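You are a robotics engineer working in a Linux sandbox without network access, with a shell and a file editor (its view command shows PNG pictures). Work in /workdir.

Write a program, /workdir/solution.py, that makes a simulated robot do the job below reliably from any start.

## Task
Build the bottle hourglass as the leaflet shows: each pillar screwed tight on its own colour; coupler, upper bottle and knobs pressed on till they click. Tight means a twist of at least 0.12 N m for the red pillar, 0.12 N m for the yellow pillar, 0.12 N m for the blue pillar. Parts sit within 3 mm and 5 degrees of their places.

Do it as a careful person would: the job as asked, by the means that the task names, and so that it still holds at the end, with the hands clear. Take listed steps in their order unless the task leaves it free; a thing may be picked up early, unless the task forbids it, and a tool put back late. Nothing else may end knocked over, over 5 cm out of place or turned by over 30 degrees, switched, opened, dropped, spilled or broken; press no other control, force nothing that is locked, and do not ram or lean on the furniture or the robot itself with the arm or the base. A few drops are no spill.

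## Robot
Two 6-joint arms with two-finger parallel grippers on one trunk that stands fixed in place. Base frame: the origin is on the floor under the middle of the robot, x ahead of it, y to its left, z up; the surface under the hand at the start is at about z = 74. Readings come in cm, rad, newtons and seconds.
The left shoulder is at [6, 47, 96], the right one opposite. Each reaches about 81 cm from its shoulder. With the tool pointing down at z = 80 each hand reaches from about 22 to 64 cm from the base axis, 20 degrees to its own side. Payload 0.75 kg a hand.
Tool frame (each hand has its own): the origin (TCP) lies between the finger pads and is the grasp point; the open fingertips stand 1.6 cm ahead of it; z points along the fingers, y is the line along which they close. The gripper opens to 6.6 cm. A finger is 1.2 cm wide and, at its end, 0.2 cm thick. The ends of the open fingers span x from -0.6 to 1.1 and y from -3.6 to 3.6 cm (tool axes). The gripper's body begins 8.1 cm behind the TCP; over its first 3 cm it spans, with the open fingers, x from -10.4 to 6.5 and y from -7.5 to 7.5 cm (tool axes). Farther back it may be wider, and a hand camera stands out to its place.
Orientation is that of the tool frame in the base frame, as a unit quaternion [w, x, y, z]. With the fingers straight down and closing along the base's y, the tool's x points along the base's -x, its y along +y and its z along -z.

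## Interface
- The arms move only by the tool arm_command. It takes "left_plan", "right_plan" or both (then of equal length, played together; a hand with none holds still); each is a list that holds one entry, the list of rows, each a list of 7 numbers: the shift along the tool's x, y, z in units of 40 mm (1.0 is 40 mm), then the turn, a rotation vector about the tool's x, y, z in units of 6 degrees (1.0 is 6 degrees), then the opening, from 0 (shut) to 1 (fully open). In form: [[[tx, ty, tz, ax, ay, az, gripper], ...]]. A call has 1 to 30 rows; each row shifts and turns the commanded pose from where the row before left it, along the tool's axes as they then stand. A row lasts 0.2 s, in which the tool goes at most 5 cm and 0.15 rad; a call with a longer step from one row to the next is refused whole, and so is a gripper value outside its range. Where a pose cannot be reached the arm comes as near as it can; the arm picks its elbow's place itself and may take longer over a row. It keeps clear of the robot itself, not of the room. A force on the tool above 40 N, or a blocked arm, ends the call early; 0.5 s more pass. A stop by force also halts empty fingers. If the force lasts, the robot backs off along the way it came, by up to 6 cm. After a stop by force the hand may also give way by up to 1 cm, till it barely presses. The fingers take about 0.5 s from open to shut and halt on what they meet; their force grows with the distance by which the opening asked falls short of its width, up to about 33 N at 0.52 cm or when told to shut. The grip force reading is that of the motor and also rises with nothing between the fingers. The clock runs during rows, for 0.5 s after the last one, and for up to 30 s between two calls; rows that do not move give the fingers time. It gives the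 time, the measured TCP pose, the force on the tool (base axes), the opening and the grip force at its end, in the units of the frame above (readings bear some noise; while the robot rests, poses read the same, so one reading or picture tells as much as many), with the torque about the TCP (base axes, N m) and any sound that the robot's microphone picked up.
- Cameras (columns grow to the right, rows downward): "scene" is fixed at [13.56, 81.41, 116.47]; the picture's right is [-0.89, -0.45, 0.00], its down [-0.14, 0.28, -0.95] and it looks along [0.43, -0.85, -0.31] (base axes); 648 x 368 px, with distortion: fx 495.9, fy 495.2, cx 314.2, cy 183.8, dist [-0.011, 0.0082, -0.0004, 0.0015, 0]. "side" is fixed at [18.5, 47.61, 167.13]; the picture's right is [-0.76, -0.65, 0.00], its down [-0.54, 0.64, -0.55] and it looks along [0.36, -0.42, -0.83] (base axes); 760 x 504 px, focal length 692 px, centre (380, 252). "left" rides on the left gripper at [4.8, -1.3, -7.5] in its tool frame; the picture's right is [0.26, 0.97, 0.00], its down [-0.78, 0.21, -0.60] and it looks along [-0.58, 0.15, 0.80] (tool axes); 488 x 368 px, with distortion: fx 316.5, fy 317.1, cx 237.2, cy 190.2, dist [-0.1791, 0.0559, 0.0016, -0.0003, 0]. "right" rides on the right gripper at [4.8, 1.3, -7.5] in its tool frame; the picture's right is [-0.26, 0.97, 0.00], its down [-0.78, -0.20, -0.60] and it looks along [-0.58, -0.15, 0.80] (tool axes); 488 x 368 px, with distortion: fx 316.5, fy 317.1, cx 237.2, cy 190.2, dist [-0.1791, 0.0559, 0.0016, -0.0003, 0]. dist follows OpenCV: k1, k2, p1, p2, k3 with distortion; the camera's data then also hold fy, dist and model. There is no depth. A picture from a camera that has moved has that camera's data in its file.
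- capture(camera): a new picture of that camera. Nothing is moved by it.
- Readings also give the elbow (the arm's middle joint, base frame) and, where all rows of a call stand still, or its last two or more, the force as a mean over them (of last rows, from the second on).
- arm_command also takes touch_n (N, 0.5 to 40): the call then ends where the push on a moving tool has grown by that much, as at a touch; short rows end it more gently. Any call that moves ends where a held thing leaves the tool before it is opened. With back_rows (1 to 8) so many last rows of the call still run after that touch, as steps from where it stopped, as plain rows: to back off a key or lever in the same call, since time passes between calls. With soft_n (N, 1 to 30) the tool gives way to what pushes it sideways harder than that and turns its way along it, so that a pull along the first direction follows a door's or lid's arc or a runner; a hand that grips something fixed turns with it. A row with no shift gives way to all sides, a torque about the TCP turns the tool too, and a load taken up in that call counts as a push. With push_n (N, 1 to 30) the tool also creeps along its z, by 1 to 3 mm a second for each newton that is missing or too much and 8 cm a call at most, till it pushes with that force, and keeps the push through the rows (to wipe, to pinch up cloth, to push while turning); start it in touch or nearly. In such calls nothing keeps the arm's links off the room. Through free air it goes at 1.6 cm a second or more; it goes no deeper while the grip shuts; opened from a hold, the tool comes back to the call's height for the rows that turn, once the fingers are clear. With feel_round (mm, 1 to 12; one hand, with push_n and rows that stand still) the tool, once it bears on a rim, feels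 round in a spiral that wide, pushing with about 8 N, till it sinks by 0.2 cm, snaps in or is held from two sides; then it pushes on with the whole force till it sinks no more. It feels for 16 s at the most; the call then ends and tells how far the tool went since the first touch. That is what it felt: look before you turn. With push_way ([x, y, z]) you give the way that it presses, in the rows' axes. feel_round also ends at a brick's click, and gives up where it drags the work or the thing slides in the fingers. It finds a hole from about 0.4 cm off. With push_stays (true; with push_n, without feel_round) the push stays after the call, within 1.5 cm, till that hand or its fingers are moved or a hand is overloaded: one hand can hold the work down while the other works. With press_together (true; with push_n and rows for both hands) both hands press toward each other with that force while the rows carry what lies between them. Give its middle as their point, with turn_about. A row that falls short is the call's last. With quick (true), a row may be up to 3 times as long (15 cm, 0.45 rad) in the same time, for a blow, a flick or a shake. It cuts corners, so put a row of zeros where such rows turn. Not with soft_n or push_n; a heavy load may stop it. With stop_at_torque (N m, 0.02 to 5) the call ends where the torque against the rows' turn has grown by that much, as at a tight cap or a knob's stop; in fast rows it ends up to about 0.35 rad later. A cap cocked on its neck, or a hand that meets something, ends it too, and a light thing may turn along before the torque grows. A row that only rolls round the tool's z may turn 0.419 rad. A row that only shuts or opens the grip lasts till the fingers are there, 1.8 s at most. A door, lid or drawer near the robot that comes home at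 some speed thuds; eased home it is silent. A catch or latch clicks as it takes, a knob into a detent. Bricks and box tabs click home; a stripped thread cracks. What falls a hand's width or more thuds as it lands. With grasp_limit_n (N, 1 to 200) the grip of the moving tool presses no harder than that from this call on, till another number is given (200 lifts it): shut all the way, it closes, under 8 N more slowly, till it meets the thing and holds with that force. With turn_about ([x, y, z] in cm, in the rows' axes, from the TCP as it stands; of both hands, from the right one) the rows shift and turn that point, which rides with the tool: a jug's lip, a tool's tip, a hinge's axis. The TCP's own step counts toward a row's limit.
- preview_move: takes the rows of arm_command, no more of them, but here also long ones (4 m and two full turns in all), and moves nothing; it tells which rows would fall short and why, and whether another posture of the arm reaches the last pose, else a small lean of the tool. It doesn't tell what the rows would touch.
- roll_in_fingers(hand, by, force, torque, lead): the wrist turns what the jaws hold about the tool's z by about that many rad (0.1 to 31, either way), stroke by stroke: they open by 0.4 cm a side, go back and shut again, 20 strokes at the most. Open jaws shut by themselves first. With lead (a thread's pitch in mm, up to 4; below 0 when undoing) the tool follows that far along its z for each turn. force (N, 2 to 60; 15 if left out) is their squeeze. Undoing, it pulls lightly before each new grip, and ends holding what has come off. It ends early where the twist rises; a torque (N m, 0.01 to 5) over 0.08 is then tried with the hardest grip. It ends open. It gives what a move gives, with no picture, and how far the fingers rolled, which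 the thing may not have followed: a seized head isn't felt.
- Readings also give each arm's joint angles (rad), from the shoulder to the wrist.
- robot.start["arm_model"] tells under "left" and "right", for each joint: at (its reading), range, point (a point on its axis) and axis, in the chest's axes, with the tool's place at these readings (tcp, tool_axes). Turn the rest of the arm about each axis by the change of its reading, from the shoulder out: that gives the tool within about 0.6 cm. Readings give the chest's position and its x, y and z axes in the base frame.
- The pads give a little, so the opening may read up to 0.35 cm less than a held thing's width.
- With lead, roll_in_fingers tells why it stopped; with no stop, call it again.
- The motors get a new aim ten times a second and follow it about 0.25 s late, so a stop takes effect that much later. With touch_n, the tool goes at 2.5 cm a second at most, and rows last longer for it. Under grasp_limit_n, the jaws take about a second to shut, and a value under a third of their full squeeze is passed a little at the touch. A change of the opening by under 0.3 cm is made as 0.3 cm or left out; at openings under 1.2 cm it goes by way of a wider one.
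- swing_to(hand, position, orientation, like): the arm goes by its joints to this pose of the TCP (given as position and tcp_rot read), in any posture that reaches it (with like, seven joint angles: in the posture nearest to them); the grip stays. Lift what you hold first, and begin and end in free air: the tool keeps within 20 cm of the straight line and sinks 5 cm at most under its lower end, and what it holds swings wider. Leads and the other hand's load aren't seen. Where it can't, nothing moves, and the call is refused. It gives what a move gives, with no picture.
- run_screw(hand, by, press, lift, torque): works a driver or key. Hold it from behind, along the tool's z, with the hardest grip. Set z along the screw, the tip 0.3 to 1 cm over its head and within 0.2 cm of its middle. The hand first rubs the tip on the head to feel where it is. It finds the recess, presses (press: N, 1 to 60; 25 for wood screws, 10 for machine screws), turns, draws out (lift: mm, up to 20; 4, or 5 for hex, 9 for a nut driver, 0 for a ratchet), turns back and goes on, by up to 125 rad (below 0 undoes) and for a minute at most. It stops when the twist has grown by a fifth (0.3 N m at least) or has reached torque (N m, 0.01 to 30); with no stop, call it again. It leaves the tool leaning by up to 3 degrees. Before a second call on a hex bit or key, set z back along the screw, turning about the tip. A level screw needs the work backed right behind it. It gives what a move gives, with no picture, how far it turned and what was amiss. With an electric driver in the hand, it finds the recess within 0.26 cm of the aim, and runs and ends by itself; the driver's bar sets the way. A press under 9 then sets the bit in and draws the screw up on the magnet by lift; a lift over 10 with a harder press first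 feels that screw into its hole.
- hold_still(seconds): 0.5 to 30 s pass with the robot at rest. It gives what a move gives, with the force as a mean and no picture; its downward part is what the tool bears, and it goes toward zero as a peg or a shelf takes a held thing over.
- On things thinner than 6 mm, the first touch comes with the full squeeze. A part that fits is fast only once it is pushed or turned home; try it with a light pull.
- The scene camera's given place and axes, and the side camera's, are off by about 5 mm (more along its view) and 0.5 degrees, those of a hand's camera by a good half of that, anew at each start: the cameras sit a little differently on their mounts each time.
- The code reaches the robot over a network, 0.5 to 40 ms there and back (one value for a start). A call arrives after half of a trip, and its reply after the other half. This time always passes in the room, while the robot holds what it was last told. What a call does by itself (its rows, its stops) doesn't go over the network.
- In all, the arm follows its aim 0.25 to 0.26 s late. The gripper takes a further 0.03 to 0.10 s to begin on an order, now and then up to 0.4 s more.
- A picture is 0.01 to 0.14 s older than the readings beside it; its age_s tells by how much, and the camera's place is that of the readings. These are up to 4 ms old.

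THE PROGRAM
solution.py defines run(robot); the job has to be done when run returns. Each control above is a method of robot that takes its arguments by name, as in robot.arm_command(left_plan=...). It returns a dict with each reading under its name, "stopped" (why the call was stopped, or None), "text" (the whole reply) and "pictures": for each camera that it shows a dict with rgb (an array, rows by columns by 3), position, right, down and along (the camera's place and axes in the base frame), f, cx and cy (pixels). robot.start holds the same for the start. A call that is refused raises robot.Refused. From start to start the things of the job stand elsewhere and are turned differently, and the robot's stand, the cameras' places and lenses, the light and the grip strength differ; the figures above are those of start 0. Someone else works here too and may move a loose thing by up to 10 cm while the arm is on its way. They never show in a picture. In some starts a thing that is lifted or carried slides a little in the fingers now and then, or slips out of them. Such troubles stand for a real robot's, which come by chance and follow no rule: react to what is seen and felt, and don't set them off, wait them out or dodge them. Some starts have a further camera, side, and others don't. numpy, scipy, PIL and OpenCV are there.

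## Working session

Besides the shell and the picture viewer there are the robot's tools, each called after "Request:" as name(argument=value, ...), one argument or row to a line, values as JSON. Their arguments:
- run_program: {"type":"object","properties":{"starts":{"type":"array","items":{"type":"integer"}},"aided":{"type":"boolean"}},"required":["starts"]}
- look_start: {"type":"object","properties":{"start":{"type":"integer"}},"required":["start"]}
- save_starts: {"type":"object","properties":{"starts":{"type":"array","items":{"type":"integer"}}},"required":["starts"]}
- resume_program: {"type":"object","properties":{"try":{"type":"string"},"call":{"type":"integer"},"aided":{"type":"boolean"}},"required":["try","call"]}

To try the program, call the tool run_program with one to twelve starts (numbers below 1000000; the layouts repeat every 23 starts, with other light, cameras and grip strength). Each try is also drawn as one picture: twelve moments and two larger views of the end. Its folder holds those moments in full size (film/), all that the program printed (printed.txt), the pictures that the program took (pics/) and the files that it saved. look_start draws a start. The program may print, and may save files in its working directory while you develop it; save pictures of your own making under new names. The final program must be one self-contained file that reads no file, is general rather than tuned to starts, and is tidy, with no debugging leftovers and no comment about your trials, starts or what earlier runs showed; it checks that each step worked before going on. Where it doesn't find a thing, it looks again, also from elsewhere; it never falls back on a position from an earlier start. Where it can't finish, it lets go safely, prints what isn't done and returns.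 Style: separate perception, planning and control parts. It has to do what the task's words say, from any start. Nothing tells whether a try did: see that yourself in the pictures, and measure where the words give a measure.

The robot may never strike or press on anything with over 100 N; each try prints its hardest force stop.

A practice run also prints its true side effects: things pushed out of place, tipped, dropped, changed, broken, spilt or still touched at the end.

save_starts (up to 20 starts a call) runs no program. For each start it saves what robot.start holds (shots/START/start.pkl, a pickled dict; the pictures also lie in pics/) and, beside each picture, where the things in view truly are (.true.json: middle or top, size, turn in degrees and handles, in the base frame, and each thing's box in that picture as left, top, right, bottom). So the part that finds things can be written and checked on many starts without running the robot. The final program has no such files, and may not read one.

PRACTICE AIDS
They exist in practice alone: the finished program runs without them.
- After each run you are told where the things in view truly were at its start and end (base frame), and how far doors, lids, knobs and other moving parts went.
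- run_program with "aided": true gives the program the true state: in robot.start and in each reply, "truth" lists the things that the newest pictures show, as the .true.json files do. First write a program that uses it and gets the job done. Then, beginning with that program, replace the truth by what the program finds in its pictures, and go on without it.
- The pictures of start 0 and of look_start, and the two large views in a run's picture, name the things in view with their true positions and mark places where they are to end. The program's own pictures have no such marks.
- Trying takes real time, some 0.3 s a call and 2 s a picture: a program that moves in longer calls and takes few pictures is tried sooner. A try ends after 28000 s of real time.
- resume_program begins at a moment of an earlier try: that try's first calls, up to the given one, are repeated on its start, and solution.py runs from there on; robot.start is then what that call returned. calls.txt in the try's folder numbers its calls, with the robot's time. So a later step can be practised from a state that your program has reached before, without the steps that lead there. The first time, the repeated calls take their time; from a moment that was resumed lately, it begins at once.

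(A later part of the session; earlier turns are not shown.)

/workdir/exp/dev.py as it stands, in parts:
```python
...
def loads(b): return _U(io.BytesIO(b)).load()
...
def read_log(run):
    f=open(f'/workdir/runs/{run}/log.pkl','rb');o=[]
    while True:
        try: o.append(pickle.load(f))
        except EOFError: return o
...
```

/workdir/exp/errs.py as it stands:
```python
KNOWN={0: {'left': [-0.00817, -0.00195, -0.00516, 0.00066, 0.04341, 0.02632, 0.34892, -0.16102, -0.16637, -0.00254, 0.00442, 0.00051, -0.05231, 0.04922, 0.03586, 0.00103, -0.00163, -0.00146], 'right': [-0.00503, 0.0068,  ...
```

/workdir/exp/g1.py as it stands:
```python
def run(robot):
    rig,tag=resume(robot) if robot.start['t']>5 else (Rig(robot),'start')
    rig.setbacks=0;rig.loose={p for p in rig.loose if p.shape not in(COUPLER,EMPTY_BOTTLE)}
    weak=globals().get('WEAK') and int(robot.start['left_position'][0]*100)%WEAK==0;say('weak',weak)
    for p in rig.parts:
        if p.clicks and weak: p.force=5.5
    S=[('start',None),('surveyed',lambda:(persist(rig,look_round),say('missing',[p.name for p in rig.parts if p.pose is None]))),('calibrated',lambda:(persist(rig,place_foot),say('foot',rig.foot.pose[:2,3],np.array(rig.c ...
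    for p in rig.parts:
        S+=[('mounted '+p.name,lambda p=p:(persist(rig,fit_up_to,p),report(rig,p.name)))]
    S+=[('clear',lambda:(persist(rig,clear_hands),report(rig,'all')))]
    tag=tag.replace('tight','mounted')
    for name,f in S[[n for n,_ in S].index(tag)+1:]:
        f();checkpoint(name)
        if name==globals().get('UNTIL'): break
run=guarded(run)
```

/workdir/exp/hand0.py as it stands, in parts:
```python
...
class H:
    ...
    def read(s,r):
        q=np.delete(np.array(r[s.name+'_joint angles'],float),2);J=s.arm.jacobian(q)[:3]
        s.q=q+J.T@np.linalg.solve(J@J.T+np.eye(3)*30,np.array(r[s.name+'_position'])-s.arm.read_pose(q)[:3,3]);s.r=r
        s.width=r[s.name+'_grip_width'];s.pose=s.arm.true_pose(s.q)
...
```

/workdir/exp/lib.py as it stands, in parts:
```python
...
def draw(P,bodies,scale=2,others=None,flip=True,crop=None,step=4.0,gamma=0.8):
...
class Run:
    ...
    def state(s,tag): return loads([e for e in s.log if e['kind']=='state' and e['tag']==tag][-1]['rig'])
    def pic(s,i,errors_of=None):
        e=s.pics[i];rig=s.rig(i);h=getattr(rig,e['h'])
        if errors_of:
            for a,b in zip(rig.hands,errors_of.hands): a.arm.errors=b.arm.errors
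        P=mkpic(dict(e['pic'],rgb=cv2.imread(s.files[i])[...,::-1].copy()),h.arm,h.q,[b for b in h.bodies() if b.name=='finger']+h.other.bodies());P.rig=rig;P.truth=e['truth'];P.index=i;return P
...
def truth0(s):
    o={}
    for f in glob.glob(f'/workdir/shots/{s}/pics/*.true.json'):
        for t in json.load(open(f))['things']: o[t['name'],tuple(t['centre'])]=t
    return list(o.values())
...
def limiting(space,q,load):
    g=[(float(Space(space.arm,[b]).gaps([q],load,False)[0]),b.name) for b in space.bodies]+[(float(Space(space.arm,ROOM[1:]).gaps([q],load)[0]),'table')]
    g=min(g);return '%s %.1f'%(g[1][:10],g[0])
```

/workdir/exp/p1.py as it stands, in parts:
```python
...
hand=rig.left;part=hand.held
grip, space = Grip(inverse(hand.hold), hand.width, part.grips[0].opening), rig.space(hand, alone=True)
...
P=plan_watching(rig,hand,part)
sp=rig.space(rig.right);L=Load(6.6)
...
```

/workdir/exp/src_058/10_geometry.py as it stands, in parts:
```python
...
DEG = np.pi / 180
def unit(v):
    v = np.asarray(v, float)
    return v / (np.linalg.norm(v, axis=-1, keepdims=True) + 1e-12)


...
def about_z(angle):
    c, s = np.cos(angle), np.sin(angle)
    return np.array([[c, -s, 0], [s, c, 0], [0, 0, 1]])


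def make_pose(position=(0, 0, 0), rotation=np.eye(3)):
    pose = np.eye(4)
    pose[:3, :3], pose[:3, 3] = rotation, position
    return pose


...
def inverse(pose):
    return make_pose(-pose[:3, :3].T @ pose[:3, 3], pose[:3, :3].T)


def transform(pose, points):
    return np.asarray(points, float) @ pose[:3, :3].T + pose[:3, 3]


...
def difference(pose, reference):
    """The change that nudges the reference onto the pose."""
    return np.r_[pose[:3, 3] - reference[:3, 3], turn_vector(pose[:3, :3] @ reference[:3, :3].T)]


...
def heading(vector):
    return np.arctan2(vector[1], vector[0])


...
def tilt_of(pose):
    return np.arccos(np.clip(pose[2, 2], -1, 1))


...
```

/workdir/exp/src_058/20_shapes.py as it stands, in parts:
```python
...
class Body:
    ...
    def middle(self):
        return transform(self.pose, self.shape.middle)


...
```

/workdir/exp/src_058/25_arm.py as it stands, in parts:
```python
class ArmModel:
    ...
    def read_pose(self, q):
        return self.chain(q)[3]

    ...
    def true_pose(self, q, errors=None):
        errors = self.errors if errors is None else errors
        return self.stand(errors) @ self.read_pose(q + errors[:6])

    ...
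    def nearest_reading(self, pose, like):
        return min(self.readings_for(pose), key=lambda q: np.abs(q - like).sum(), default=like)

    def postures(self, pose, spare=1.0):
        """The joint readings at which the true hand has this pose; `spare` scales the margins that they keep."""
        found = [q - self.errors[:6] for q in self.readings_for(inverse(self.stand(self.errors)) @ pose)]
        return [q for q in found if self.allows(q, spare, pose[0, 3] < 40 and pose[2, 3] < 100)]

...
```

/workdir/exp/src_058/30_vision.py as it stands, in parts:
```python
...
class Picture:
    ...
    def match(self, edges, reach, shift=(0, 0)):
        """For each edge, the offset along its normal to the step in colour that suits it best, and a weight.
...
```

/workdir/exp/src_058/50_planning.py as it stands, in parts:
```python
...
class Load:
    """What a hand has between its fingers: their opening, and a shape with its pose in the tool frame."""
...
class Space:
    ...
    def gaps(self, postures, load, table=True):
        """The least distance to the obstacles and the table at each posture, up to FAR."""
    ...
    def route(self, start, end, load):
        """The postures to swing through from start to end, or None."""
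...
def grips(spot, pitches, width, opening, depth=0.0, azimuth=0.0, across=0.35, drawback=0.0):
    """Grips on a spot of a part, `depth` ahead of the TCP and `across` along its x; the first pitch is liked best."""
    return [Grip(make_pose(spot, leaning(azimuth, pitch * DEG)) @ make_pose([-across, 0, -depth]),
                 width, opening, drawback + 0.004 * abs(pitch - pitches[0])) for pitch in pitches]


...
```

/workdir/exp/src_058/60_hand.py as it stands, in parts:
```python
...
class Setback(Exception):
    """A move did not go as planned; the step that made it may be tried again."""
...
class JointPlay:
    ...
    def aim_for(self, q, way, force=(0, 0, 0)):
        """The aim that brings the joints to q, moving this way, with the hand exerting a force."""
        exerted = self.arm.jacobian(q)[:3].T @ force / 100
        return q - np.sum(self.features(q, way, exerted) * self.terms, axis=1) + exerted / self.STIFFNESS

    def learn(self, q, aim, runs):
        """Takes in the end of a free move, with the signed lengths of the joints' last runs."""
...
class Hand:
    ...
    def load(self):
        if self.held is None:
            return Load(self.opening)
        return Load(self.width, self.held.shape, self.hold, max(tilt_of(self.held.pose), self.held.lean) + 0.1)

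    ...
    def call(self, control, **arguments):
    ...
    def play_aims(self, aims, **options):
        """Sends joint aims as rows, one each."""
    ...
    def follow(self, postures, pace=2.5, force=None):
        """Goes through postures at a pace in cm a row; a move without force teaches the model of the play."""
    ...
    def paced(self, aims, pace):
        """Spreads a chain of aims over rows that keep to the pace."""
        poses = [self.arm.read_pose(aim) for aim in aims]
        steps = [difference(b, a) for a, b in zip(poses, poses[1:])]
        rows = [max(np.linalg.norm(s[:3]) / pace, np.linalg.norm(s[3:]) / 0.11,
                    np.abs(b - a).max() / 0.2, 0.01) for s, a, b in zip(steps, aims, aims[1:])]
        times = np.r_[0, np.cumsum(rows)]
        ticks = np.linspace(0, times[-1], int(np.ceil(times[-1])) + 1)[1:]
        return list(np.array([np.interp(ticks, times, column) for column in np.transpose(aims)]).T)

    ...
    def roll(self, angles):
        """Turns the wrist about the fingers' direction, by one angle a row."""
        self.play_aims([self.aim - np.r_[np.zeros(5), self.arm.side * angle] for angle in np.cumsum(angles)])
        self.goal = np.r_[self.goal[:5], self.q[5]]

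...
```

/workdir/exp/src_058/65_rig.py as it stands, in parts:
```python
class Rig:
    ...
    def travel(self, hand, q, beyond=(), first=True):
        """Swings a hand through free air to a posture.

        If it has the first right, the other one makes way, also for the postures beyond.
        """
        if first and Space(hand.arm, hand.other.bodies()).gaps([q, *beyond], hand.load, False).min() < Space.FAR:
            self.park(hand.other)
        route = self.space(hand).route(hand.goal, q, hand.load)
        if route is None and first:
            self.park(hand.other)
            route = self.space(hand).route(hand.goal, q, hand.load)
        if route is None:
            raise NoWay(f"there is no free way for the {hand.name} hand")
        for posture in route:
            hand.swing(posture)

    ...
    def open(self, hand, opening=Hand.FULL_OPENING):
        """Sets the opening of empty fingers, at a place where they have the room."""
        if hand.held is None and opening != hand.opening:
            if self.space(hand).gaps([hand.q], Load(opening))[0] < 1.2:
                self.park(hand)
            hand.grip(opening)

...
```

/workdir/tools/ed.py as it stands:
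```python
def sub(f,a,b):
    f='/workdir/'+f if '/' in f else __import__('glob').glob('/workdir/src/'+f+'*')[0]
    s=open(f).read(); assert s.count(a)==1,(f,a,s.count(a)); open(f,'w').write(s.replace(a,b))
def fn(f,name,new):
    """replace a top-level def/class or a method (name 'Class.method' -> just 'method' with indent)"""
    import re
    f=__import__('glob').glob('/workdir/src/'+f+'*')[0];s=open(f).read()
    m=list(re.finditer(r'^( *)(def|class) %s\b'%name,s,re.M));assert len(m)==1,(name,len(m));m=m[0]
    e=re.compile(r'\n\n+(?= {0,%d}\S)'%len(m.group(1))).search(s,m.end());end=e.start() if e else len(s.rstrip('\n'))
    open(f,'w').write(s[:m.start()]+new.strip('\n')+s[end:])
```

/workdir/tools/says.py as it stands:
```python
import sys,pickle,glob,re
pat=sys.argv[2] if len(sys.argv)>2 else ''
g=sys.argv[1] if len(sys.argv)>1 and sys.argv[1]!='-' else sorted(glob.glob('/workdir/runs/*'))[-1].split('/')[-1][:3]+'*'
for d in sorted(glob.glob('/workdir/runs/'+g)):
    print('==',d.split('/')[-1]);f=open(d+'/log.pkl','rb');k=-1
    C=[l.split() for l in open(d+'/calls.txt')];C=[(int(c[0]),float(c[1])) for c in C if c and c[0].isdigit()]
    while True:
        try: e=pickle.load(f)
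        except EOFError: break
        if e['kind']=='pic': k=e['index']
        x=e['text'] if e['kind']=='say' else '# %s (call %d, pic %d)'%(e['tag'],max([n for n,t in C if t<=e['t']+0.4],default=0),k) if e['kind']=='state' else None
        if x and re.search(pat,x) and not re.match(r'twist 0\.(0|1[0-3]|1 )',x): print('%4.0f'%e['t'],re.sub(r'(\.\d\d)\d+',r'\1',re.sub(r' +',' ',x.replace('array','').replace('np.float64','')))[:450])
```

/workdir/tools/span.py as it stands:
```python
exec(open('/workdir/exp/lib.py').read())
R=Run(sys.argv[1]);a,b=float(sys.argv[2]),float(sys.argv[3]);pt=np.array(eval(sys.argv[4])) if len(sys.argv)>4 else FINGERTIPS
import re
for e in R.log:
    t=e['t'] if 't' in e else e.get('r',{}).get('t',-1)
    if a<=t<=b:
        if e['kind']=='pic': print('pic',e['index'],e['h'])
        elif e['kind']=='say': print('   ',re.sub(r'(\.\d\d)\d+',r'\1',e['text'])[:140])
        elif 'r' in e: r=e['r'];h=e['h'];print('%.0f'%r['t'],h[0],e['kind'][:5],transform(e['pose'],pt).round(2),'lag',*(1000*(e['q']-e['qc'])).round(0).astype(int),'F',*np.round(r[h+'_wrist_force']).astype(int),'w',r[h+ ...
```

```bash
cd /workdir && cat > exp/p3.py <<'E'
import pickle,numpy as np
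np.set_printoptions(precision=2,suppress=True,linewidth=200)
D=pickle.load(open('exp/swings.pkl','rb'))
S=[d for d in D if d['prev']!='pic' and not d['refused']]
print(len(S),sum(d['refused'] for d in D))
for lo,hi in((0,.2),(.2,.5),(.5,1),(1,1.5),(1.5,2),(2,3),(3,4),(4,7)):
    A=[d for d in S if lo<np.abs(d['dq']).max()<=hi and d['sink']<4 and d['off']<18];B=[d for d in S if lo<np.abs(d['dq']).max()<=hi and (d['sink']>5 or d['off']>20)]
    print(lo,hi,len(A),np.percentile([d['dt'] for d in A],[5,25,50,75,95,99]) if A else '',len(B),np.sort([d['dt'] for d in B])[:14])
print('violating',[(d['run'],d['t'],round(d['sink'],1),round(d['off'],1),round(d['dt'],1)) for d in D if not d['refused'] and (d['sink']>5 or d['off']>20)][:60])
print(sum(d['sink']>5 for d in D),sum(d['off']>20 for d in D))
E
python exp/p3.py
```

```text
3671 55
0 0.2 670 [0.7 0.7 0.8 0.9 1.  1.4] 0 []
0.2 0.5 897 [1.   1.1  1.1  1.2  1.52 2.  ] 0 []
0.5 1 828 [1.3  1.4  1.5  1.7  2.2  2.57] 0 []
1 1.5 306 [1.6 1.9 2.  2.2 2.5 2.6] 0 []
1.5 2 384 [1.9  2.2  2.5  2.73 3.   3.02] 8 [2.6 2.7 2.7 2.8 3.  3.  3.3 3.4]
2 3 281 [2.3 2.5 2.8 3.1 3.6 4.1] 55 [2.5 2.7 2.7 2.7 2.8 2.8 2.8 2.8 2.8 2.8 2.8 2.8 2.8 2.8]
3 4 83 [3.   3.25 3.4  3.6  4.3  4.5 ] 51 [2.9 3.  3.1 3.1 3.1 3.2 3.3 3.3 3.3 3.3 3.5 3.5 3.5 3.6]
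4 7 14 [3.66 3.7  3.8  3.9  4.24 4.29] 67 [3.6 3.6 3.6 3.7 3.7 3.7 3.8 3.8 3.8 3.9 4.  4.  4.1 4.2]
violating [('231', 128.8, np.float64(5.1), np.float64(7.0), 3.5), ('231', 741.0, np.float64(0.0), np.float64(22.7), 5.4), ('231', 831.3, np.float64(5.2), np.float64(9.3), 3.6), ('231', 906.6, np.float64(6.5), np.float64(7.9), 3.2), ('231', 1244.3, np.float64(6.2), np.float64(10.4), 3.5), ('231', 1313.6, np.float64(12.5), np.float64(23.4), 4.8), ('235', 130.8, np.float64(5.0), np.float64(6.7), 3.4), ('235', 507.2, np.float64(5.7), np.float64(8.4), 2.7), ('235', 833.4, np.float64(7.6), np.float64(11.1), 3.7), ('235', 899.1, np.float64(5.1), np.float64(7.7), 3.1), ('235', 953.4, np.float64(6.2), np.float64(6.6), 2.9), ('235', 1055.8, np.float64(6.8), np.float64(7.2), 3.5), ('235', 1166.6, np.float64(5.6), np.float64(18.3), 5.8), ('235', 1226.6, np.float64(8.7), np.float64(13.0), 3.0), ('235', 1230.0, np.float64(13.8), np.float64(16.0), 3.4), ('235', 1304.9, np.float64(12.6), np.float64(14.7), 5.0), ('235', 1319.0, np.float64(15.5), np.float64(16.5), 4.7), ('235', 1338.0, np.float64(12.6), np.float64(14.7), 4.7), ('235', 1356.0, np.float64(17.1), np.float64(18.9), 4.4), ('235', 1380.2, np.float64(12.1), np.float64(16.2), 3.9), ('235', 1400.5, np.float64(12.0), np.float64(16.1), 4.1), ('235', 1418.5, np.float64(11.9), np.float64(16.1), 4.0), ('235', 1432.6, np.float64(16.9), np.float64(17.5), 4.1), ('235', 1447.0, np.float64(16.4), np.float64(17.2), 3.9), ('235', 1471.0, np.float64(12.2), np.float64(18.2), 3.9), ('235', 1479.3, np.float64(12.1), np.float64(18.2), 4.0), ('235', 1498.6, np.float64(12.4), np.float64(16.8), 3.9), ('235', 1518.5, np.float64(12.1), np.float64(18.3), 4.1), ('235', 1544.2, np.float64(11.7), np.float64(17.2), 4.2), ('235', 1553.3, np.float64(11.4), np.float64(17.1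), 4.0), ('235', 1575.0, np.float64(17.0), np.float64(17.5), 4.2), ('235', 1589.3, np.float64(11.7), np.float64(17.1), 3.9), ('235', 1609.4, np.float64(11.8), np.float64(17.2), 4.0), ('235', 1633.5, np.float64(11.7), np.float64(21.2), 4.3), ('235', 1641.2, np.float64(11.3), np.float64(21.3), 4.6), ('235', 1655.8, np.float64(16.9), np.float64(19.2), 4.6), ('235', 1674.7, np.float64(17.0), np.float64(19.3), 4.9), ('235', 1701.2, np.float64(16.9), np.float64(19.2), 4.7), ('235', 1725.8, np.float64(17.2), np.float64(19.4), 4.7), ('235', 1734.3, np.float64(16.4), np.float64(17.2), 4.1), ('235', 1753.2, np.float64(16.9), np.float64(17.5), 4.0), ('235', 1767.7, np.float64(16.5), np.float64(17.3), 4.0), ('235', 1781.1, np.float64(17.0), np.float64(17.4), 4.0), ('235', 1800.8, np.float64(16.4), np.float64(17.2), 4.5), ('235', 1824.1, np.float64(17.0), np.float64(17.4), 3.9), ('235', 1832.8, np.float64(17.0), np.float64(18.8), 4.8), ('235', 1852.3, np.float64(17.2), np.float64(18.9), 4.5), ('235', 1872.1, np.float64(16.8), np.float64(18.7), 4.5), ('235', 1894.8, np.float64(13.7), np.float64(17.1), 4.6), ('235', 1903.4, np.float64(16.4), np.float64(17.2), 4.1), ('235', 1922.0, np.float64(16.8), np.float64(17.4), 4.0), ('235', 1942.3, np.float64(16.4), np.float64(17.3), 4.0), ('236', 813.2, np.float64(0.0), np.float64(23.6), 3.7), ('236', 857.4, np.float64(8.4), np.float64(10.8), 3.8), ('236', 928.2, np.float64(5.3), np.float64(8.4), 3.7), ('236', 932.0, np.float64(5.8), np.float64(8.2), 3.8), ('237', 128.7, np.float64(5.2), np.float64(7.0), 3.6), ('237', 188.8, np.float64(6.3), np.float64(8.8), 2.8), ('237', 807.5, np.float64(0.0), np.float64(23.4), 5.4), ('237', 1044.7, np.float64(6.0), np.float64(8.1), 3.7)]
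213 40
```

```bash
cd /workdir && cat > exp/p2.py <<'E'
exec(open('/workdir/exp/lib.py').read())
for d in sorted(glob.glob('/workdir/runs/05[78]*')):
    L=read_log(os.path.basename(d));rig=loads([e for e in L if 'rig' in e][-1]['rig'])
    for i,e in enumerate(L):
        if e['kind']=='say' and 'refused' in e['text'] and e['text'].startswith('SETBACK'):
            s=L[i+1];h=s['h'];arm=getattr(rig,h).arm
            nxt=next((x for x in L[i+2:] if x['kind']=='swing'),None)
            if nxt is None: continue
            a,b=s['q'],nxt['q']
            if np.abs(a-b).max()<0.03: print(d[-3:],e['t'],'same');continue
            path=np.linspace(a,b,30);T=np.array([arm.read_pose(q) for q in path]);P=T[:,:3,3]
            sink=min(P[0,2],P[-1,2])-P[:,2].min();u=unit(P[-1]-P[0]);t=np.clip((P-P[0])@u,0,np.linalg.norm(P[-1]-P[0]));off=np.linalg.norm(P-P[0]-np.outer(t,u),axis=1).max()
            print(d[-3:],'%5.0f'%e['t'],h[0],'w%.1f'%s['r'][h+'_grip_width'],'sink %.1f off %.1f'%(sink,off),'q5 %.2f %.2f'%(a[4],b[4]),'dq',np.abs(b-a).max().round(1),'minx %.0f'%P[:,0].min(),'fix',np.abs(L[i+2]['q']-b).max().round(2) if 'q' in L[i+2] else '')
E
python exp/p2.py
```

```text
231   497 l w1.2 sink 0.0 off 10.4 q5 1.22 1.49 dq 3.7 minx 21 fix 0.0
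231   762 r w2.6 sink 6.1 off 11.3 q5 -0.49 1.50 dq 2.3 minx 21 fix 0.01
231 1176.2 same
231  1177 r w6.6 sink 0.0 off 4.4 q5 1.50 1.44 dq 1.8 minx 34 fix 
235   635 r w0.4 sink 0.0 off 13.7 q5 1.52 -0.83 dq 2.4 minx 30 fix 0.01
235  1282 l w2.1 sink 0.0 off 5.2 q5 1.00 -0.21 dq 2.8 minx 32 fix 0.04
235  1289 l w2.1 sink 1.6 off 2.6 q5 -0.42 0.47 dq 0.9 minx 29 fix 0.01
236   835 r w2.7 sink 5.3 off 8.1 q5 -0.75 1.34 dq 2.1 minx 34 fix 0.0
236  1260 r w6.6 sink 0.0 off 0.1 q5 0.74 0.81 dq 0.3 minx 34 fix 0.0
236  1261 r w6.6 sink 0.0 off 2.2 q5 0.81 1.31 dq 1.1 minx 30 fix 
236  1276 l w2.0 sink 0.0 off 0.3 q5 1.34 1.27 dq 5.0 minx 37 fix 1.87
237   452 l w1.2 sink 3.8 off 9.8 q5 1.18 1.46 dq 3.6 minx 20 fix 0.01
237   652 r w0.2 sink 0.2 off 12.3 q5 1.71 -0.52 dq 2.2 minx 33 fix 0.01
237   661 r w0.2 sink 0.9 off 18.7 q5 -0.56 1.37 dq 3.9 minx 34 fix 0.0
237   889 r w2.7 sink 11.6 off 13.0 q5 1.50 1.35 dq 4.2 minx 21 fix 0.66
237   911 r w2.7 sink 5.9 off 9.3 q5 1.36 1.56 dq 4.2 minx 14 fix 0.78
246   642 r w0.2 sink 0.0 off 7.8 q5 1.20 -0.44 dq 1.6 minx 28 fix 0.01
246   646 r w0.2 sink 0.0 off 12.5 q5 -0.44 1.43 dq 1.9 minx 28 fix 0.0
246   684 r w0.3 sink 0.0 off 6.5 q5 -0.48 -0.43 dq 2.7 minx 28 fix 0.01
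246   798 r w2.6 sink 0.8 off 4.3 q5 0.62 -0.61 dq 1.4 minx 26 fix 0.0
246  1821 r w6.6 sink 9.2 off 11.3 q5 -0.80 0.90 dq 2.2 minx 23 fix 0.0
247   633 r w0.4 sink 0.0 off 5.6 q5 -0.46 -0.48 dq 2.6 minx 30 fix 0.01
247  1326 l w2.0 sink 0.6 off 8.9 q5 1.05 -0.78 dq 1.8 minx 31 fix 0.0
248   471 l w1.2 sink 0.0 off 6.3 q5 0.30 1.29 dq 2.0 minx 38 fix 0.0
248   628 r w0.4 sink 9.2 off 14.3 q5 1.52 -0.33 dq 4.1 minx 33 fix 0.23
248   769 r w2.7 sink 0.0 off 7.4 q5 0.10 -0.37 dq 1.9 minx 30 fix 0.01
250   462 l w1.2 sink 0.0 off 9.8 q5 1.27 1.52 dq 3.8 minx 22 fix 0.01
250   674 r w0.4 sink 4.3 off 10.2 q5 -0.67 0.73 dq 4.0 minx 36 fix 0.02
250   684 r w0.4 sink 0.0 off 12.8 q5 0.73 -0.61 dq 3.2 minx 43 fix 0.01
250   831 r w2.7 sink 2.3 off 13.2 q5 0.89 -0.50 dq 3.8 minx 34 fix 0.01
250  1360 r w6.6 sink 0.0 off 0.3 q5 0.87 0.93 dq 0.3 minx 29 fix 0.0
250 1361.5 same
252   631 r w0.4 sink 0.0 off 12.6 q5 1.48 -0.43 dq 1.9 minx 35 fix 0.0
252   897 l w6.6 sink 5.2 off 5.6 q5 1.30 0.46 dq 3.2 minx 24 fix 0.0
460   748 l w6.6 sink 5.8 off 10.0 q5 0.95 0.26 dq 4.2 minx 24 fix 0.02
462   512 l w1.2 sink 1.0 off 11.8 q5 -0.19 1.82 dq 2.0 minx 27 fix 0.0
462   677 r w0.4 sink 2.6 off 6.2 q5 -0.67 1.41 dq 2.1 minx 35 fix 0.0
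462   787 r w2.6 sink 0.0 off 12.9 q5 1.57 -0.55 dq 2.1 minx 31 fix 0.01
464   732 r w0.3 sink 0.0 off 21.1 q5 -1.06 1.18 dq 3.0 minx 41 fix 0.0
465  1296 l w2.0 sink 0.0 off 7.9 q5 1.46 -0.25 dq 1.7 minx 31 fix 0.01
466   706 r w0.4 sink 1.8 off 7.7 q5 -0.68 1.32 dq 2.2 minx 35 fix 0.01
471   687 r w0.3 sink 0.0 off 3.6 q5 -0.22 -0.31 dq 2.4 minx 30 fix 0.0
471   764 r w0.4 sink 8.1 off 14.8 q5 1.39 -0.34 dq 4.1 minx 30 fix 0.0
472   571 l w1.2 sink 3.6 off 7.9 q5 0.26 1.28 dq 2.1 minx 21 fix 0.01
472   735 r w0.3 sink 0.0 off 12.2 q5 1.69 -0.83 dq 2.5 minx 34 fix 0.0
473   478 l w1.2 sink 1.7 off 9.6 q5 0.01 1.55 dq 1.9 minx 29 fix 0.01
473   665 r w0.4 sink 0.0 off 7.5 q5 -0.67 1.28 dq 2.0 minx 29 fix 0.0
473   674 r w0.3 sink 0.0 off 13.1 q5 1.48 -0.69 dq 2.2 minx 28 fix 0.01
473  1057 r w6.6 sink 0.0 off 1.8 q5 1.64 1.65 dq 0.7 minx 31 fix 0.0
473 1058.9 same
474   482 l w1.2 sink 2.6 off 10.5 q5 -0.04 1.55 dq 2.2 minx 29 fix 0.0
474   636 r w0.3 sink 0.0 off 12.7 q5 -0.94 1.19 dq 2.1 minx 31 fix 0.01
474   715 r w1.8 sink 0.0 off 15.2 q5 -0.81 -1.06 dq 2.8 minx 16 fix 0.01
474  1259 l w2.1 sink 0.0 off 8.4 q5 0.81 -0.78 dq 1.6 minx 25 fix 0.01
476   783 r w2.6 sink 1.0 off 4.4 q5 0.69 -0.73 dq 1.6 minx 27 fix 0.0
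```

```bash
cd /workdir && cat > exp/p3.py <<'E'
exec(open('/workdir/exp/lib.py').read())
D=[d for d in pickle.load(open('exp/swings.pkl','rb')) if d['run'] in('460','465','474') and not d['refused']]
rig=Run('058_start460').state('end');old=new=0
for d in D:
    arm=getattr(rig,d['h']).arm;Q=np.linspace(d['a'],d['b'],12);T=[arm.read_pose(q) for q in Q];S=[difference(b,a) for a,b in zip(T,T[1:])]
    m=np.abs(d['dq']).max();n=sum(max(np.linalg.norm(s[:3])/4,np.linalg.norm(s[3:])/0.135,m/11/0.25) for s in S)
    o=0.7+m*0.9 if m>0.2 else 0.8;old+=o;new+=o if m<0.5 else 0.5+0.2*np.ceil(n*(1-0.2/m))+0.9
print(len(D)/3,old/3,new/3)
E
python exp/p3.py; cat tools/ed.py; cat go.sh final.sh
```

```text
266.6666666666667 428.3166067614607 628.3833826286935
def sub(f,a,b):
    f='/workdir/'+f if '/' in f else __import__('glob').glob('/workdir/src/'+f+'*')[0]
    s=open(f).read(); assert s.count(a)==1,(f,a,s.count(a)); open(f,'w').write(s.replace(a,b))
def fn(f,name,new):
    """replace a top-level def/class or a method (name 'Class.method' -> just 'method' with indent)"""
    import re
    f=__import__('glob').glob('/workdir/src/'+f+'*')[0];s=open(f).read()
    m=list(re.finditer(r'^( *)(def|class) %s\b'%name,s,re.M));assert len(m)==1,(name,len(m));m=m[0]
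    e=re.compile(r'\n\n+(?= {0,%d}\S)'%len(m.group(1))).search(s,m.end());end=e.start() if e else len(s.rstrip('\n'))
    open(f,'w').write(s[:m.start()]+new.strip('\n')+s[end:])
#!/bin/bash
cd /workdir; cat src/[0-8]* exp/dev.py exp/g1.py exp/tail.py > solution.py; echo "UNTIL='$1'" >> solution.py; python -c "import solution"
#!/bin/bash
cd /workdir; cat src/[0-9]* | grep -v -E '^\s*(if .*: )?say\(' > solution.py; python -c "import solution" && grep -c say solution.py; wc -l solution.py
```

```bash
cd /workdir && cat > exp/p4.py <<'E'
exec(open('/workdir/exp/lib.py').read())
import re,collections
C=collections.Counter()
for d in sorted(glob.glob('/workdir/runs/0[2-5]*')):
    try: L=read_log(os.path.basename(d))
    except Exception: continue
    for e in L:
        if 'r' in e and 'text' in e['r']:
            for l in e['r']['text'].split('\n'):
                if not re.match(r'(t:|left_|right_|chest|heard|stops so|stopped)',l): C[re.sub(r'[-\d.]+','#',l)[:330]]+=1
for k,v in C.most_common(25): print(v,k)
E
python exp/p4.py
```

```text
11882 left joints allow a turn about the tool's z of: [#, #]
4751 right joints allow a turn about the tool's z of: [#, #]
21 right hand out of reach, approached as far as the arm can: row # (row #: the arm would meet the robot's body; short by # cm and # rad)
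1 left hand out of reach, approached as far as the arm can: row # (row #: joint # at its end (# is at the shoulder); short by # cm and # rad)
1 left hand out of reach, approached as far as the arm can: row # (row #: the arm would meet the other arm; short by # cm and # rad)
```

```bash
cd /workdir && cat > /tmp/e.py <<'E'
exec(open('/workdir/tools/ed.py').read())
fn('60','swing','''
    def swing(self, route):
        """Goes through postures by the joints, in free air.

        Rows keep it to that way. The robot's own swing, which may take another, is used for the last bit alone:
        it sets the aim anew.
        """
        stops, q = [self.goal, *route[:-1]], route[-1]
        travel = q - stops[-1]
        stops += [q - 0.3 * travel / np.abs(travel).max()] if np.abs(travel).max() > 0.5 else []
        if len(stops) > 1:
            self.follow([p for a, b in zip(stops, stops[1:]) for p in np.linspace(a, b, int(np.abs(b - a).max() / 0.06) + 2)[1:]], 4.0)
            self.check_posture()
        aim = self.play.aim_for(q, np.sign(travel))
        pose = self.arm.read_pose(aim)
        try:
            self.call(self.robot.swing_to, hand=self.name, position=pose[:3, 3].tolist(), like=np.insert(aim, 2, 0).tolist(),
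                      orientation=np.roll(Rotation.from_matrix(pose[:3, :3]).as_quat(), 1).tolist())
        except Refusal:
            self.play_aims(self.paced(list(np.linspace(self.aim, aim, 8)), 3.0))
        self.aim, self.goal, self.way = aim, q, np.sign(travel)
        self.check_posture()
        self.play.learn(self.q, self.aim, travel)

    def check_posture(self):
        if np.abs(self.q - self.goal)[[0, 1, 2, 4]].max() > 0.15:
            self.aim, self.goal = self.arm.nearest_reading(self.arm.read_pose(self.aim), self.q), self.q
            raise Setback(f"the {self.name} arm did not reach its posture")
''')
sub('60','np.linalg.norm(s[3:]) / 0.11,\n                    np.abs(b - a).max() / 0.2, 0.01)','np.linalg.norm(s[3:]) / min(0.09 + 0.011 * pace, 0.135),\n                    np.abs(b - a).max() / 0.22, 0.01)')
sub('65','''        for posture in route:
            hand.swing(posture)''','''        hand.swing(route)''')
E
python /tmp/e.py; grep -n "swing(" src/*.py exp/g1.py
cat exp/n16.py; cat exp/k6.py
```

```text
src/60_hand.py:136:    def swing(self, route):
src/65_rig.py:45:        hand.swing(route)
exec(open('/workdir/exp/lib.py').read())
R=Run('057_start247');rig=R.state('mounted sand bottle');p=rig.parts[5];sp=rig.space(rig.right,[p],alone=True)
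for z in(1.5,2.2):
  for pitch in (40,48,55,62,70,78):
    g=grips([0,0,z],[pitch],2.6,4.0,0.9)[0];o=[]
    for a in np.arange(0,360,7.5):
        for q in sp.arm.postures(p.pose@make_pose(rotation=about_z(a*DEG))@g.pose):
            if abs(q[3])<2.4: o.append((sp.gaps([q],Load(4.0))[0],a,q))
    if o:
        b=max(o,key=lambda x:x[0]);st=best_stance(sp,p.shape,p.pose,g,2.0,4.0,(),GRAZING);print(z,pitch,b[1],limiting(sp,b[2],Load(4.0)),st and '%.2f'%st.merit,end=' | ')
  print()
exec(open('/workdir/exp/k4.py').read().split("def job")[0])
def job(s):
    rig=world(s);o=[];f=tr(truth0(s),'foot');rig.foot.pose=make_pose([*f[0][:2],74],rig.foot.pose[:3,:3])
    goal=foot_path(rig.foot,rig.things,rig.left.arm.shoulder)[-1];rig.foot.pose[:2,3]=goal;o.append(goal.round(1))
    for p in rig.parts:
        h=rig.hand_for(p)
        if p.pose is None: o.append(p.name[:4]+'?')
        else:
            t=time.time();T=plan_transfer(rig.space(h,[p],alone=True),p,rig.foot);tl=round(tilt_of(p.pose)/DEG)
            if T is None or T.rest is not None or T.merit<0.3: o.append('%s%s%s:%s'%(p.name[:5],'(%d)'%tl*(tl>5),p.middle[:2].round(0),'NONE' if T is None else '%.2f/%.2f'%(T.stance.merit,T.merit)+('' if T.rest is None else ' REST %.0fs'%(time.time()-t))))
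        p.pose=rig.foot.pose@p.seat;rig.frame.append(p)
        try:
            if p.shape is KNOB: way_onto(rig.space(h,alone=True),p,rig.foot,[0],(85,75,65,55),0.6)
            elif p in rig.loose:
                hand,holder=rig.hands;way=way_to_knurl(rig.space(hand,alone=True),p)
                swept=[b for roll in np.linspace(-2.8,2.8,8) for b in hand.arm.bodies(way[0]+np.eye(6)[5]*roll,3.6)]
                way_onto(Space(holder.arm,rig.space(holder,alone=True).bodies+swept+hand.arm.bodies(way[-1],3.6)),rig.foot,rig.foot,(2.5,4,5),(30,36,27))
        except NoWay as e: o.append('!!'+p.name+':'+str(e)[-30:])
    return s,o
if __name__=='__main__':
    with Pool(2) as P:
        for s,o in P.imap(job,[int(a) for a in sys.argv[1:]] or range(23)): print(s,*o,flush=True)
```

```bash
cd /workdir && cat > /tmp/e.py <<'E'
exec(open('/workdir/tools/ed.py').read())
sub('60','np.linalg.norm(s[3:]) / min(0.09 + 0.011 * pace, 0.135),\n                    np.abs(b - a).max() / 0.22, 0.01)','np.linalg.norm(s[3:]) / 0.13, np.abs(b - a).max() / 0.22, 0.01)\n               ')
E
python /tmp/e.py; sed -n '/def paced/,/return/p' src/60_hand.py
cat > exp/p5.py <<'E'
exec(open('/workdir/exp/lib.py').read())
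ims=[]
for run,k in(('058_start464',11),('058_start472',9)):
    R=Run(run);rig=R.state('end');p=rig.parts[k];print(p.pose[:3,3],tilt_of(p.pose),[(b.name[:6],b.middle.round(1)) for b in rig.things if b not in rig.frame and b is not p and np.linalg.norm(b.middle-p.middle)<22])
    tf=[b for b in rig.trays if b.name=='tray floor']
    for t in tf: print('in tray frame',transform(inverse(t.pose),p.middle),heading(t.pose[:,0])/DEG)
    for i in (-1,-2,-5):
        P=R.pic(len(R.pics)+i);ims.append(draw(P,[p],1,rig.things))
cv2.imwrite('v/a.png',np.vstack([np.hstack(ims[:3]),np.hstack(ims[3:])]))
E
python exp/p5.py
```

```text
    def paced(self, aims, pace):
        """Spreads a chain of aims over rows that keep to the pace."""
        poses = [self.arm.read_pose(aim) for aim in aims]
        steps = [difference(b, a) for a, b in zip(poses, poses[1:])]
        rows = [max(np.linalg.norm(s[:3]) / pace, np.linalg.norm(s[3:]) / 0.13, np.abs(b - a).max() / 0.22, 0.01)
                for s, a, b in zip(steps, aims, aims[1:])]
        times = np.r_[0, np.cumsum(rows)]
        ticks = np.linspace(0, times[-1], int(np.ceil(times[-1])) + 1)[1:]
        return list(np.array([np.interp(ticks, times, column) for column in np.transpose(aims)]).T)
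[56.01  4.79 74.61] 2.2739494879571813 [('tray f', array([56.6, 18.4, 74.2])), ('tray w', array([71.4, 18.2, 76. ])), ('tray w', array([41.8, 18.5, 74.4])), ('tray w', array([56.5,  5.6, 74.4])), ('stand', array([44.6, 19.5, 74.8])), ('stand', array([49.9, 19.4, 74.8])), ('stand', array([50. , 23.6, 74.8])), ('stand', array([65.9, 10.3, 75.7])), ('stand', array([65.9, 18.3, 75.8])), ('knob o', array([62. , 22.7, 75.7])), ('knob o', array([43.3, 14.1, 75.8])), ('knob o', array([42.5,  4.7, 75.2]))]
in tray frame [ -0.33 -13.84   0.51] -0.4889544149073271
in tray frame [ 0.21 37.86  0.68] -1.2751981610953596
[65.04  8.72 73.89] 4.4703483581542975e-08 [('tray f', array([56.3, 22.9, 74.2])), ('tray w', array([71.1, 22.6, 76. ])), ('tray w', array([56.1, 10.1, 74.4])), ('stand', array([49.6, 24. , 74.7])), ('stand', array([65.5, 14.7, 75.8])), ('stand', array([65.6, 22.7, 75.8])), ('knob o', array([68.7, 26.5, 75.8])), ('knob o', array([61.6, 24.9, 75.8]))]
in tray frame [  8.98 -14.03   0.4 ] -1.0390609910518303
in tray frame [10.54 36.16  0.43] -3.477519148257614
```

View /workdir/v/a.png

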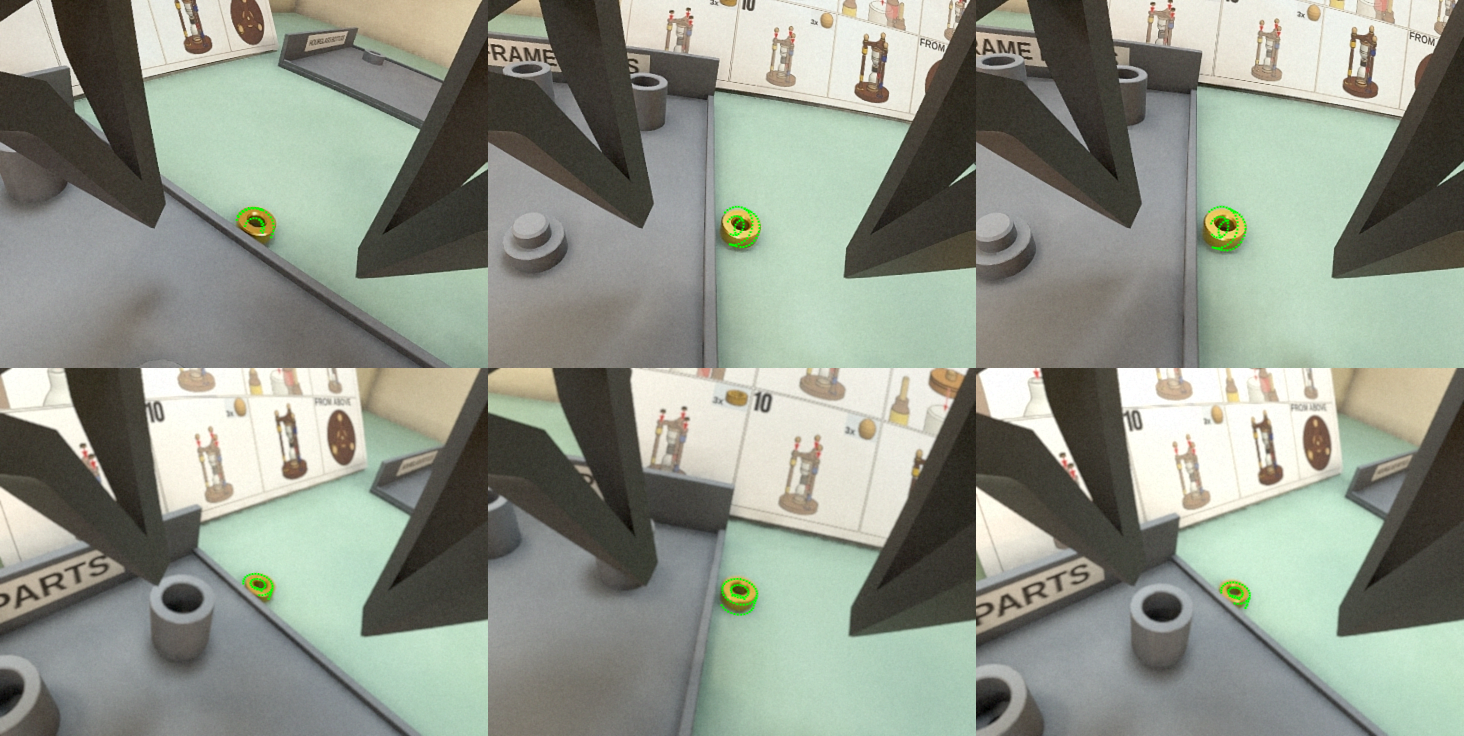

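```bash
cd /workdir && python tools/span.py 058_start472 1118 1146 | cut -c1-150 | head -40; cat > exp/p6.py <<'E'
exec(open('/workdir/exp/lib.py').read())
R=Run('058_start472');rig=R.state('end');p=rig.parts[9];sp=rig.space(rig.left,[p],alone=True)
print(p.pose[:3,3])
for across,op in((0.6,3.2),(0.78,2.6),(0.35,2.6),(0.0,2.6)):
  for pitch in (35,42,48,55,62,70,78):
    g=grips([0,0,0.42],[pitch],1.8,op,1.44,across=across)[0];o=[]
    for a in np.arange(0,360,5):
        for q in sp.arm.postures(p.pose@make_pose(rotation=about_z(a*DEG))@g.pose):
            if abs(q[3])<2.4: o.append((sp.gaps([q],Load(op),False)[0],heading(sp.arm.true_pose(q)[:3,2])/DEG,q))
    if o:
        b=max(o,key=lambda x:x[0]);print(pitch,'az%.0f'%b[1],'%.2f'%b[0],limiting(sp,b[2],Load(op)),end=' | ')
  print()
for s in range(23):
    print(s,[(t['name'][:6],np.round(t['centre'][:2]).tolist(),t['tilt']) for t in truth0(s) if 'collar' in t['name'] and (t['centre'][2]<74.9 or t['tilt']>3)],end=' ')
E
python exp/p6.py
```

```text
1119 l swing [59.44  6.88 78.72] lag 0 0 0 0 0 0 F 16 -14 -4 w 6.6  
pic 204 left
1121 l swing [60.    9.72 79.75] lag 0 0 0 0 0 0 F 12 -8 -4 w 6.6  
pic 205 left
1123 l rows [59.97  9.66 79.73] lag 0 37 13 -1 -6 7 F 18 -13 -2 w 3.7  
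1124 l swing [65.6   8.63 77.71] lag 0 0 0 0 0 0 F 10 -7 -2 w 3.7  
pic 206 left
1126 l rows [65.71  8.46 75.51] lag 6 0 21 1 2 -3 F -11 9 7 w 3.7  
pic 207 left
1127 l rows [65.94  8.46 75.52] lag 6 -2 18 -5 0 -1 F -9 7 8 w 3.7  
1128 l rows [65.95  8.47 75.51] lag 5 -6 2 -9 -10 4 F 6 -6 8 w 3.72  
    RETRY something keeps the fingers from the collar on the red pillar
1130 l rows [65.78  8.54 76.39] lag 4 44 -5 10 11 -2 F 11 -9 -6 w 3.7  
1132 l swing [ 30.11  32.97 106.4 ] lag 0 0 0 0 0 0 F 4 -4 3 w 3.7  
1133 l rows [ 30.06  33.   106.29] lag 1 11 3 1 4 2 F 3 -3 4 w 6.6  
1136 l swing [60.15  9.38 79.95] lag 0 0 0 0 0 0 F -5 4 2 w 6.6  
pic 208 left
1138 l swing [61.13 15.44 82.02] lag 0 0 0 0 0 0 F -12 5 0 w 6.6  
pic 209 left
1140 l rows [61.23 15.38 82.02] lag 3 19 4 -8 1 3 F 8 -4 1 w 2.6  
1142 l swing [65.4   8.35 82.11] lag 0 0 0 0 0 0 F 17 -9 -4 w 2.6  
1142 l swing [65.41  8.75 76.75] lag 0 0 0 0 0 0 F -4 3 3 w 2.6  
pic 210 left
1144 l rows [65.38  8.41 75.22] lag 0 4 10 -6 2 6 F -11 7 7 w 2.6  
pic 211 left
1145 l rows [65.65  8.12 74.99] lag 0 5 9 -9 1 2 F -12 9 7 w 2.6  
1146 l rows [65.65  8.06 74.96] lag 7 5 -10 3 0 -5 F -3 1 6 w 2.6  
    RETRY something keeps the fingers from the collar on the red pillar
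[65.04  8.72 73.89]
35 az-60 -0.24 stand -0.2 | 42 az-10 -0.28 tray floor -0.3 | 48 az-15 -0.25 tray floor -0.2 | 
35 az-40 -0.18 tray floor -0.2 | 42 az-40 -0.15 tray floor -0.2 | 48 az-40 -0.15 tray floor -0.2 | 
35 az-35 -0.26 tray floor -0.3 | 42 az-40 -0.25 tray floor -0.2 | 48 az-35 -0.28 tray floor -0.3 | 
35 az-10 -0.28 table -0.4 | 42 az-10 -0.28 table -0.3 | 48 az-15 -0.25 table -0.3 | 
0 [] 1 [('brass ', [39.0, 27.0], 0)] 2 [('brass ', [53.0, 34.0], 0)] 3 [('brass ', [39.0, 12.0], 0), ('brass ', [68.0, 38.0], 0)] 4 [('brass ', [56.0, 5.0], 0)] 5 [('brass ', [44.0, 38.0], 0)] 6 [('brass ', [39.0, 22.0], 0)] 7 [('brass ', [54.0, 28.0], 0)] 8 [('brass ', [39.0, 20.0], 0)] 9 [('brass ', [40.0, 23.0], 0)] 10 [] 11 [('brass ', [39.0, 20.0], 0)] 12 [('brass ', [47.0, 38.0], 0), ('brass ', [65.0, 10.0], 0), ('brass ', [39.0, 25.0], 0)] 13 [('brass ', [51.0, 33.0], 0)] 14 [('brass ', [50.0, 37.0], 0)] 15 [('brass ', [50.0, 33.0], 0)] 16 [('brass ', [51.0, 38.0], 0)] 17 [] 18 [('brass ', [40.0, 30.0], 0), ('brass ', [40.0, 38.0], 0)] 19 [] 20 [] 21 [('brass ', [40.0, 38.0], 0)] 22 [] 
```

```bash
cd /workdir && python tools/says.py 058_start471 | awk '$1>660 && $1<860' | cut -c1-170; python tools/says.py 058_start473 | awk '$1>640 && $1<720' | cut -c1-170
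```

```text
 664 TRUTH blue pillar [] []
 664 # mounted blue pillar (call 524, pic 117)
 682 took lower cup 0.38 0.4 27 0.82
 687 SETBACK the right arm refused a move: it found no way there; nothing moved
 691 find_in_fingers 0.43
 691 sight [(100, 0.78), (264, 0.69)]
 691 bring [ 0.3 -0.07 0.1 -0.09 0.07 -0. ]
 704 RETRY the lower cup cannot be seated as it is held
 723 took lower cup 0.4 0.4 27 0.54
 728 find_in_fingers 0.35
 728 sight [(95, 0.79), (296, 0.64)]
 728 bring [ 0.09 -0.17 0.56 -0.18 0.03 -0. ]
 740 RETRY the lower cup cannot be seated as it is held
 761 took lower cup 0.4 0.4 27 0.49
 764 SETBACK the right arm refused a move: it found no way there; nothing moved
 771 find_in_fingers 0.47
 771 sight [(101, 0.78), (263, 0.64)]
 771 bring [ 0.11 -0.13 0.2 -0.07 0.09 0. ]
 784 RETRY the lower cup cannot be seated as it is held
 804 took lower cup 0.3 0.4 27 0.61
 809 sight [(103, 0.81), (297, 0.54)]
 809 bring [ 0.12 -0.26 0.31 0.01 -0.05 -0. ]
 824 sight [(1476, 0.75), (577, 0.56)]
 831 sight [(1472, 0.75), (601, 0.53)]
 835 land [ 0.09 -0.17 0. ] 0.14
 838 land [0.01 0.08 0. ] 0.22
 838 enter [0. 0. 0.] [-0.04 0.18 0.01]
 840 stir [-0.07 0.14 -0.18] [2.1 1.2 5.9]
 846 sight [(1435, 0.76), (587, 0.55)]
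 852 sight [(1474, 0.74), (585, 0.56)]
 856 land [-0.1 0.02 0. ] 0.19
 859 land [ 0.08 -0.09 0. ] 0.34
 661 took lower cup 0.36 0.4 29 0.90
 665 SETBACK the right arm refused a move: it found no way there; nothing moved
 671 find_in_fingers 0.37
 671 sight [(42, 0.66), (307, 0.48)]
 671 bring [ 0. -0.09 0.01 -0.12 -0.02 -0. ]
 674 SETBACK the right arm refused a move: it found no way there; nothing moved
 686 RETRY the lower cup cannot be seated as it is held
 703 took lower cup 0.41 0.4 27 0.60
 707 find_in_fingers 0.45
 707 sight [(222, 0.68), (307, 0.58)]
 707 bring [-0.11 -0.02 0.04 -0.1 -0.06 -0. ]
 710 sight [(222, 0.67), (306, 0.54)]
 710 bring [-0.03 -0.01 -0.03 0. 0. 0. ]
```

```bash
cd /workdir && python tools/says.py 058_start471 | awk '$1>150 && $1<260' | cut -c1-170; python tools/says.py 058_start472 | awk '$1>170 && $1<320' | grep -v land | cut -c1-170
```

```text
 159 took red pillar 1.23 1.3 25 0.96
 163 sight [(0, 0.0), (196, 0.78)]
 163 bring [-0.02 0.01 0.08 0.04 0.03 -0. ]
 175 sight [(555, 0.9), (515, 0.78)]
 179 land [-0.05 -0.03 0. ] 0.24
 180 enter [0. 0. 0.] [ 0.16 -0.32 -0.05]
 182 stir [ 0.08 -0.09 -0.06] [-2.2 1.1 0.6]
 189 sight [(582, 0.89), (501, 0.76)]
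 193 land [-0.19 -0.05 0. ] 0.15
 196 land [-0.04 0.11 0. ] 0.14
 199 land [ 0.04 -0.04 0. ] 0.15
 200 enter [0.01 0.02 0. ] [ 0.27 -0.15 -0.02]
 202 stir [ 0.16 -0.06 -0.04] [-0.6 2.6 0.4]
 209 sight [(571, 0.89), (498, 0.71)]
 212 land [ 0. -0.07 0. ] 0.21
 213 enter [0.12 0.01 0. ] [ 0.27 -0.28 -0.01]
 215 stir [ 0.26 -0.13 -0.02] [ 0.1 2.4 -0.1]
 216 RETRY the red pillar does not go onto its seat
 219 sight [(0, 0.0), (200, 0.68)]
 219 bring [ 0.03 -0.01 -0.06 0. 0. 0. ]
 231 sight [(554, 0.9), (509, 0.74)]
 234 land [-0.15 -0.04 0. ] 0.23
 236 land [0.02 0.07 0. ] 0.22
 237 enter [0. 0. 0.] [ 0.08 0.05 -0.4 ]
 239 press 2.0 [0.19 0.11 0.05] [ 6.9 -4.4 -4.4] 1.23 
 244 sight [(277, 0.87), (378, 0.79)]
 244 seated red pillar 0.79 [0.03 0.2 0.01] 0.27
 251 sight [(421, 0.87)]
 255 holder [-1.1 -3.7 25.5] [-1.83 -1.13 2.81]
 171 sight [(0, 0.0), (213, 0.74)]
 171 bring [ 0.02 0.01 -0.08 0.04 0. 0. ]
 180 sight [(652, 0.88), (512, 0.79)]
 198 enter [0. 0. 0.] [ 0.21 -0.26 -0.03]
 200 stir [ 0.23 -0.22 -0.05] [-0.4 -2. 6.9]
 207 sight [(634, 0.9), (506, 0.78)]
 215 enter [-0.04 -0.06 -0. ] [ 0.11 -0.19 0.02]
 217 stir [ 0.17 -0.24 -0.04] [-1.9 0.7 0.7]
 224 sight [(660, 0.88), (479, 0.74)]
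 241 enter [ 0. -0.08 -0. ] [ 0.28 -0.29 -0.02]
 243 stir [ 0.31 -0.41 -0.08] [-2.8 1.9 5.5]
 245 RETRY the red pillar does not go onto its seat
 248 sight [(0, 0.0), (183, 0.7)]
 248 bring [ 0.1 0.08 -0.13 -0.04 -0.04 -0. ]
 259 sight [(679, 0.89), (491, 0.83)]
 272 enter [0. 0. 0.] [ 0.43 -0.21 -0.01]
 274 stir [ 0.03 -0.16 -0.05] [ 3.5 -6.1 0.1]
 280 sight [(702, 0.87), (503, 0.79)]
 284 enter [0.05 0.02 0. ] [ 0.36 -0.22 -0.01]
 286 stir [ 0.16 -0.16 -0.03] [ 1.8 -4.5 1.8]
 292 sight [(699, 0.9), (503, 0.78)]
 296 enter [-0.02 0.05 -0. ] [-0.05 0.09 -0.42]
 298 press 2.0 [0.04 0.04 0.03] [ 4.4 -8.8 -3.6] 1.23 
 303 sight [(377, 0.82), (367, 0.84)]
 303 seated red pillar 0.83 [-0.04 0.09 0. ] 0.13
 310 sight [(410, 0.89)]
 314 holder [-2.9 -4.2 25. ] [-1.18 -1.8 2.69]
```

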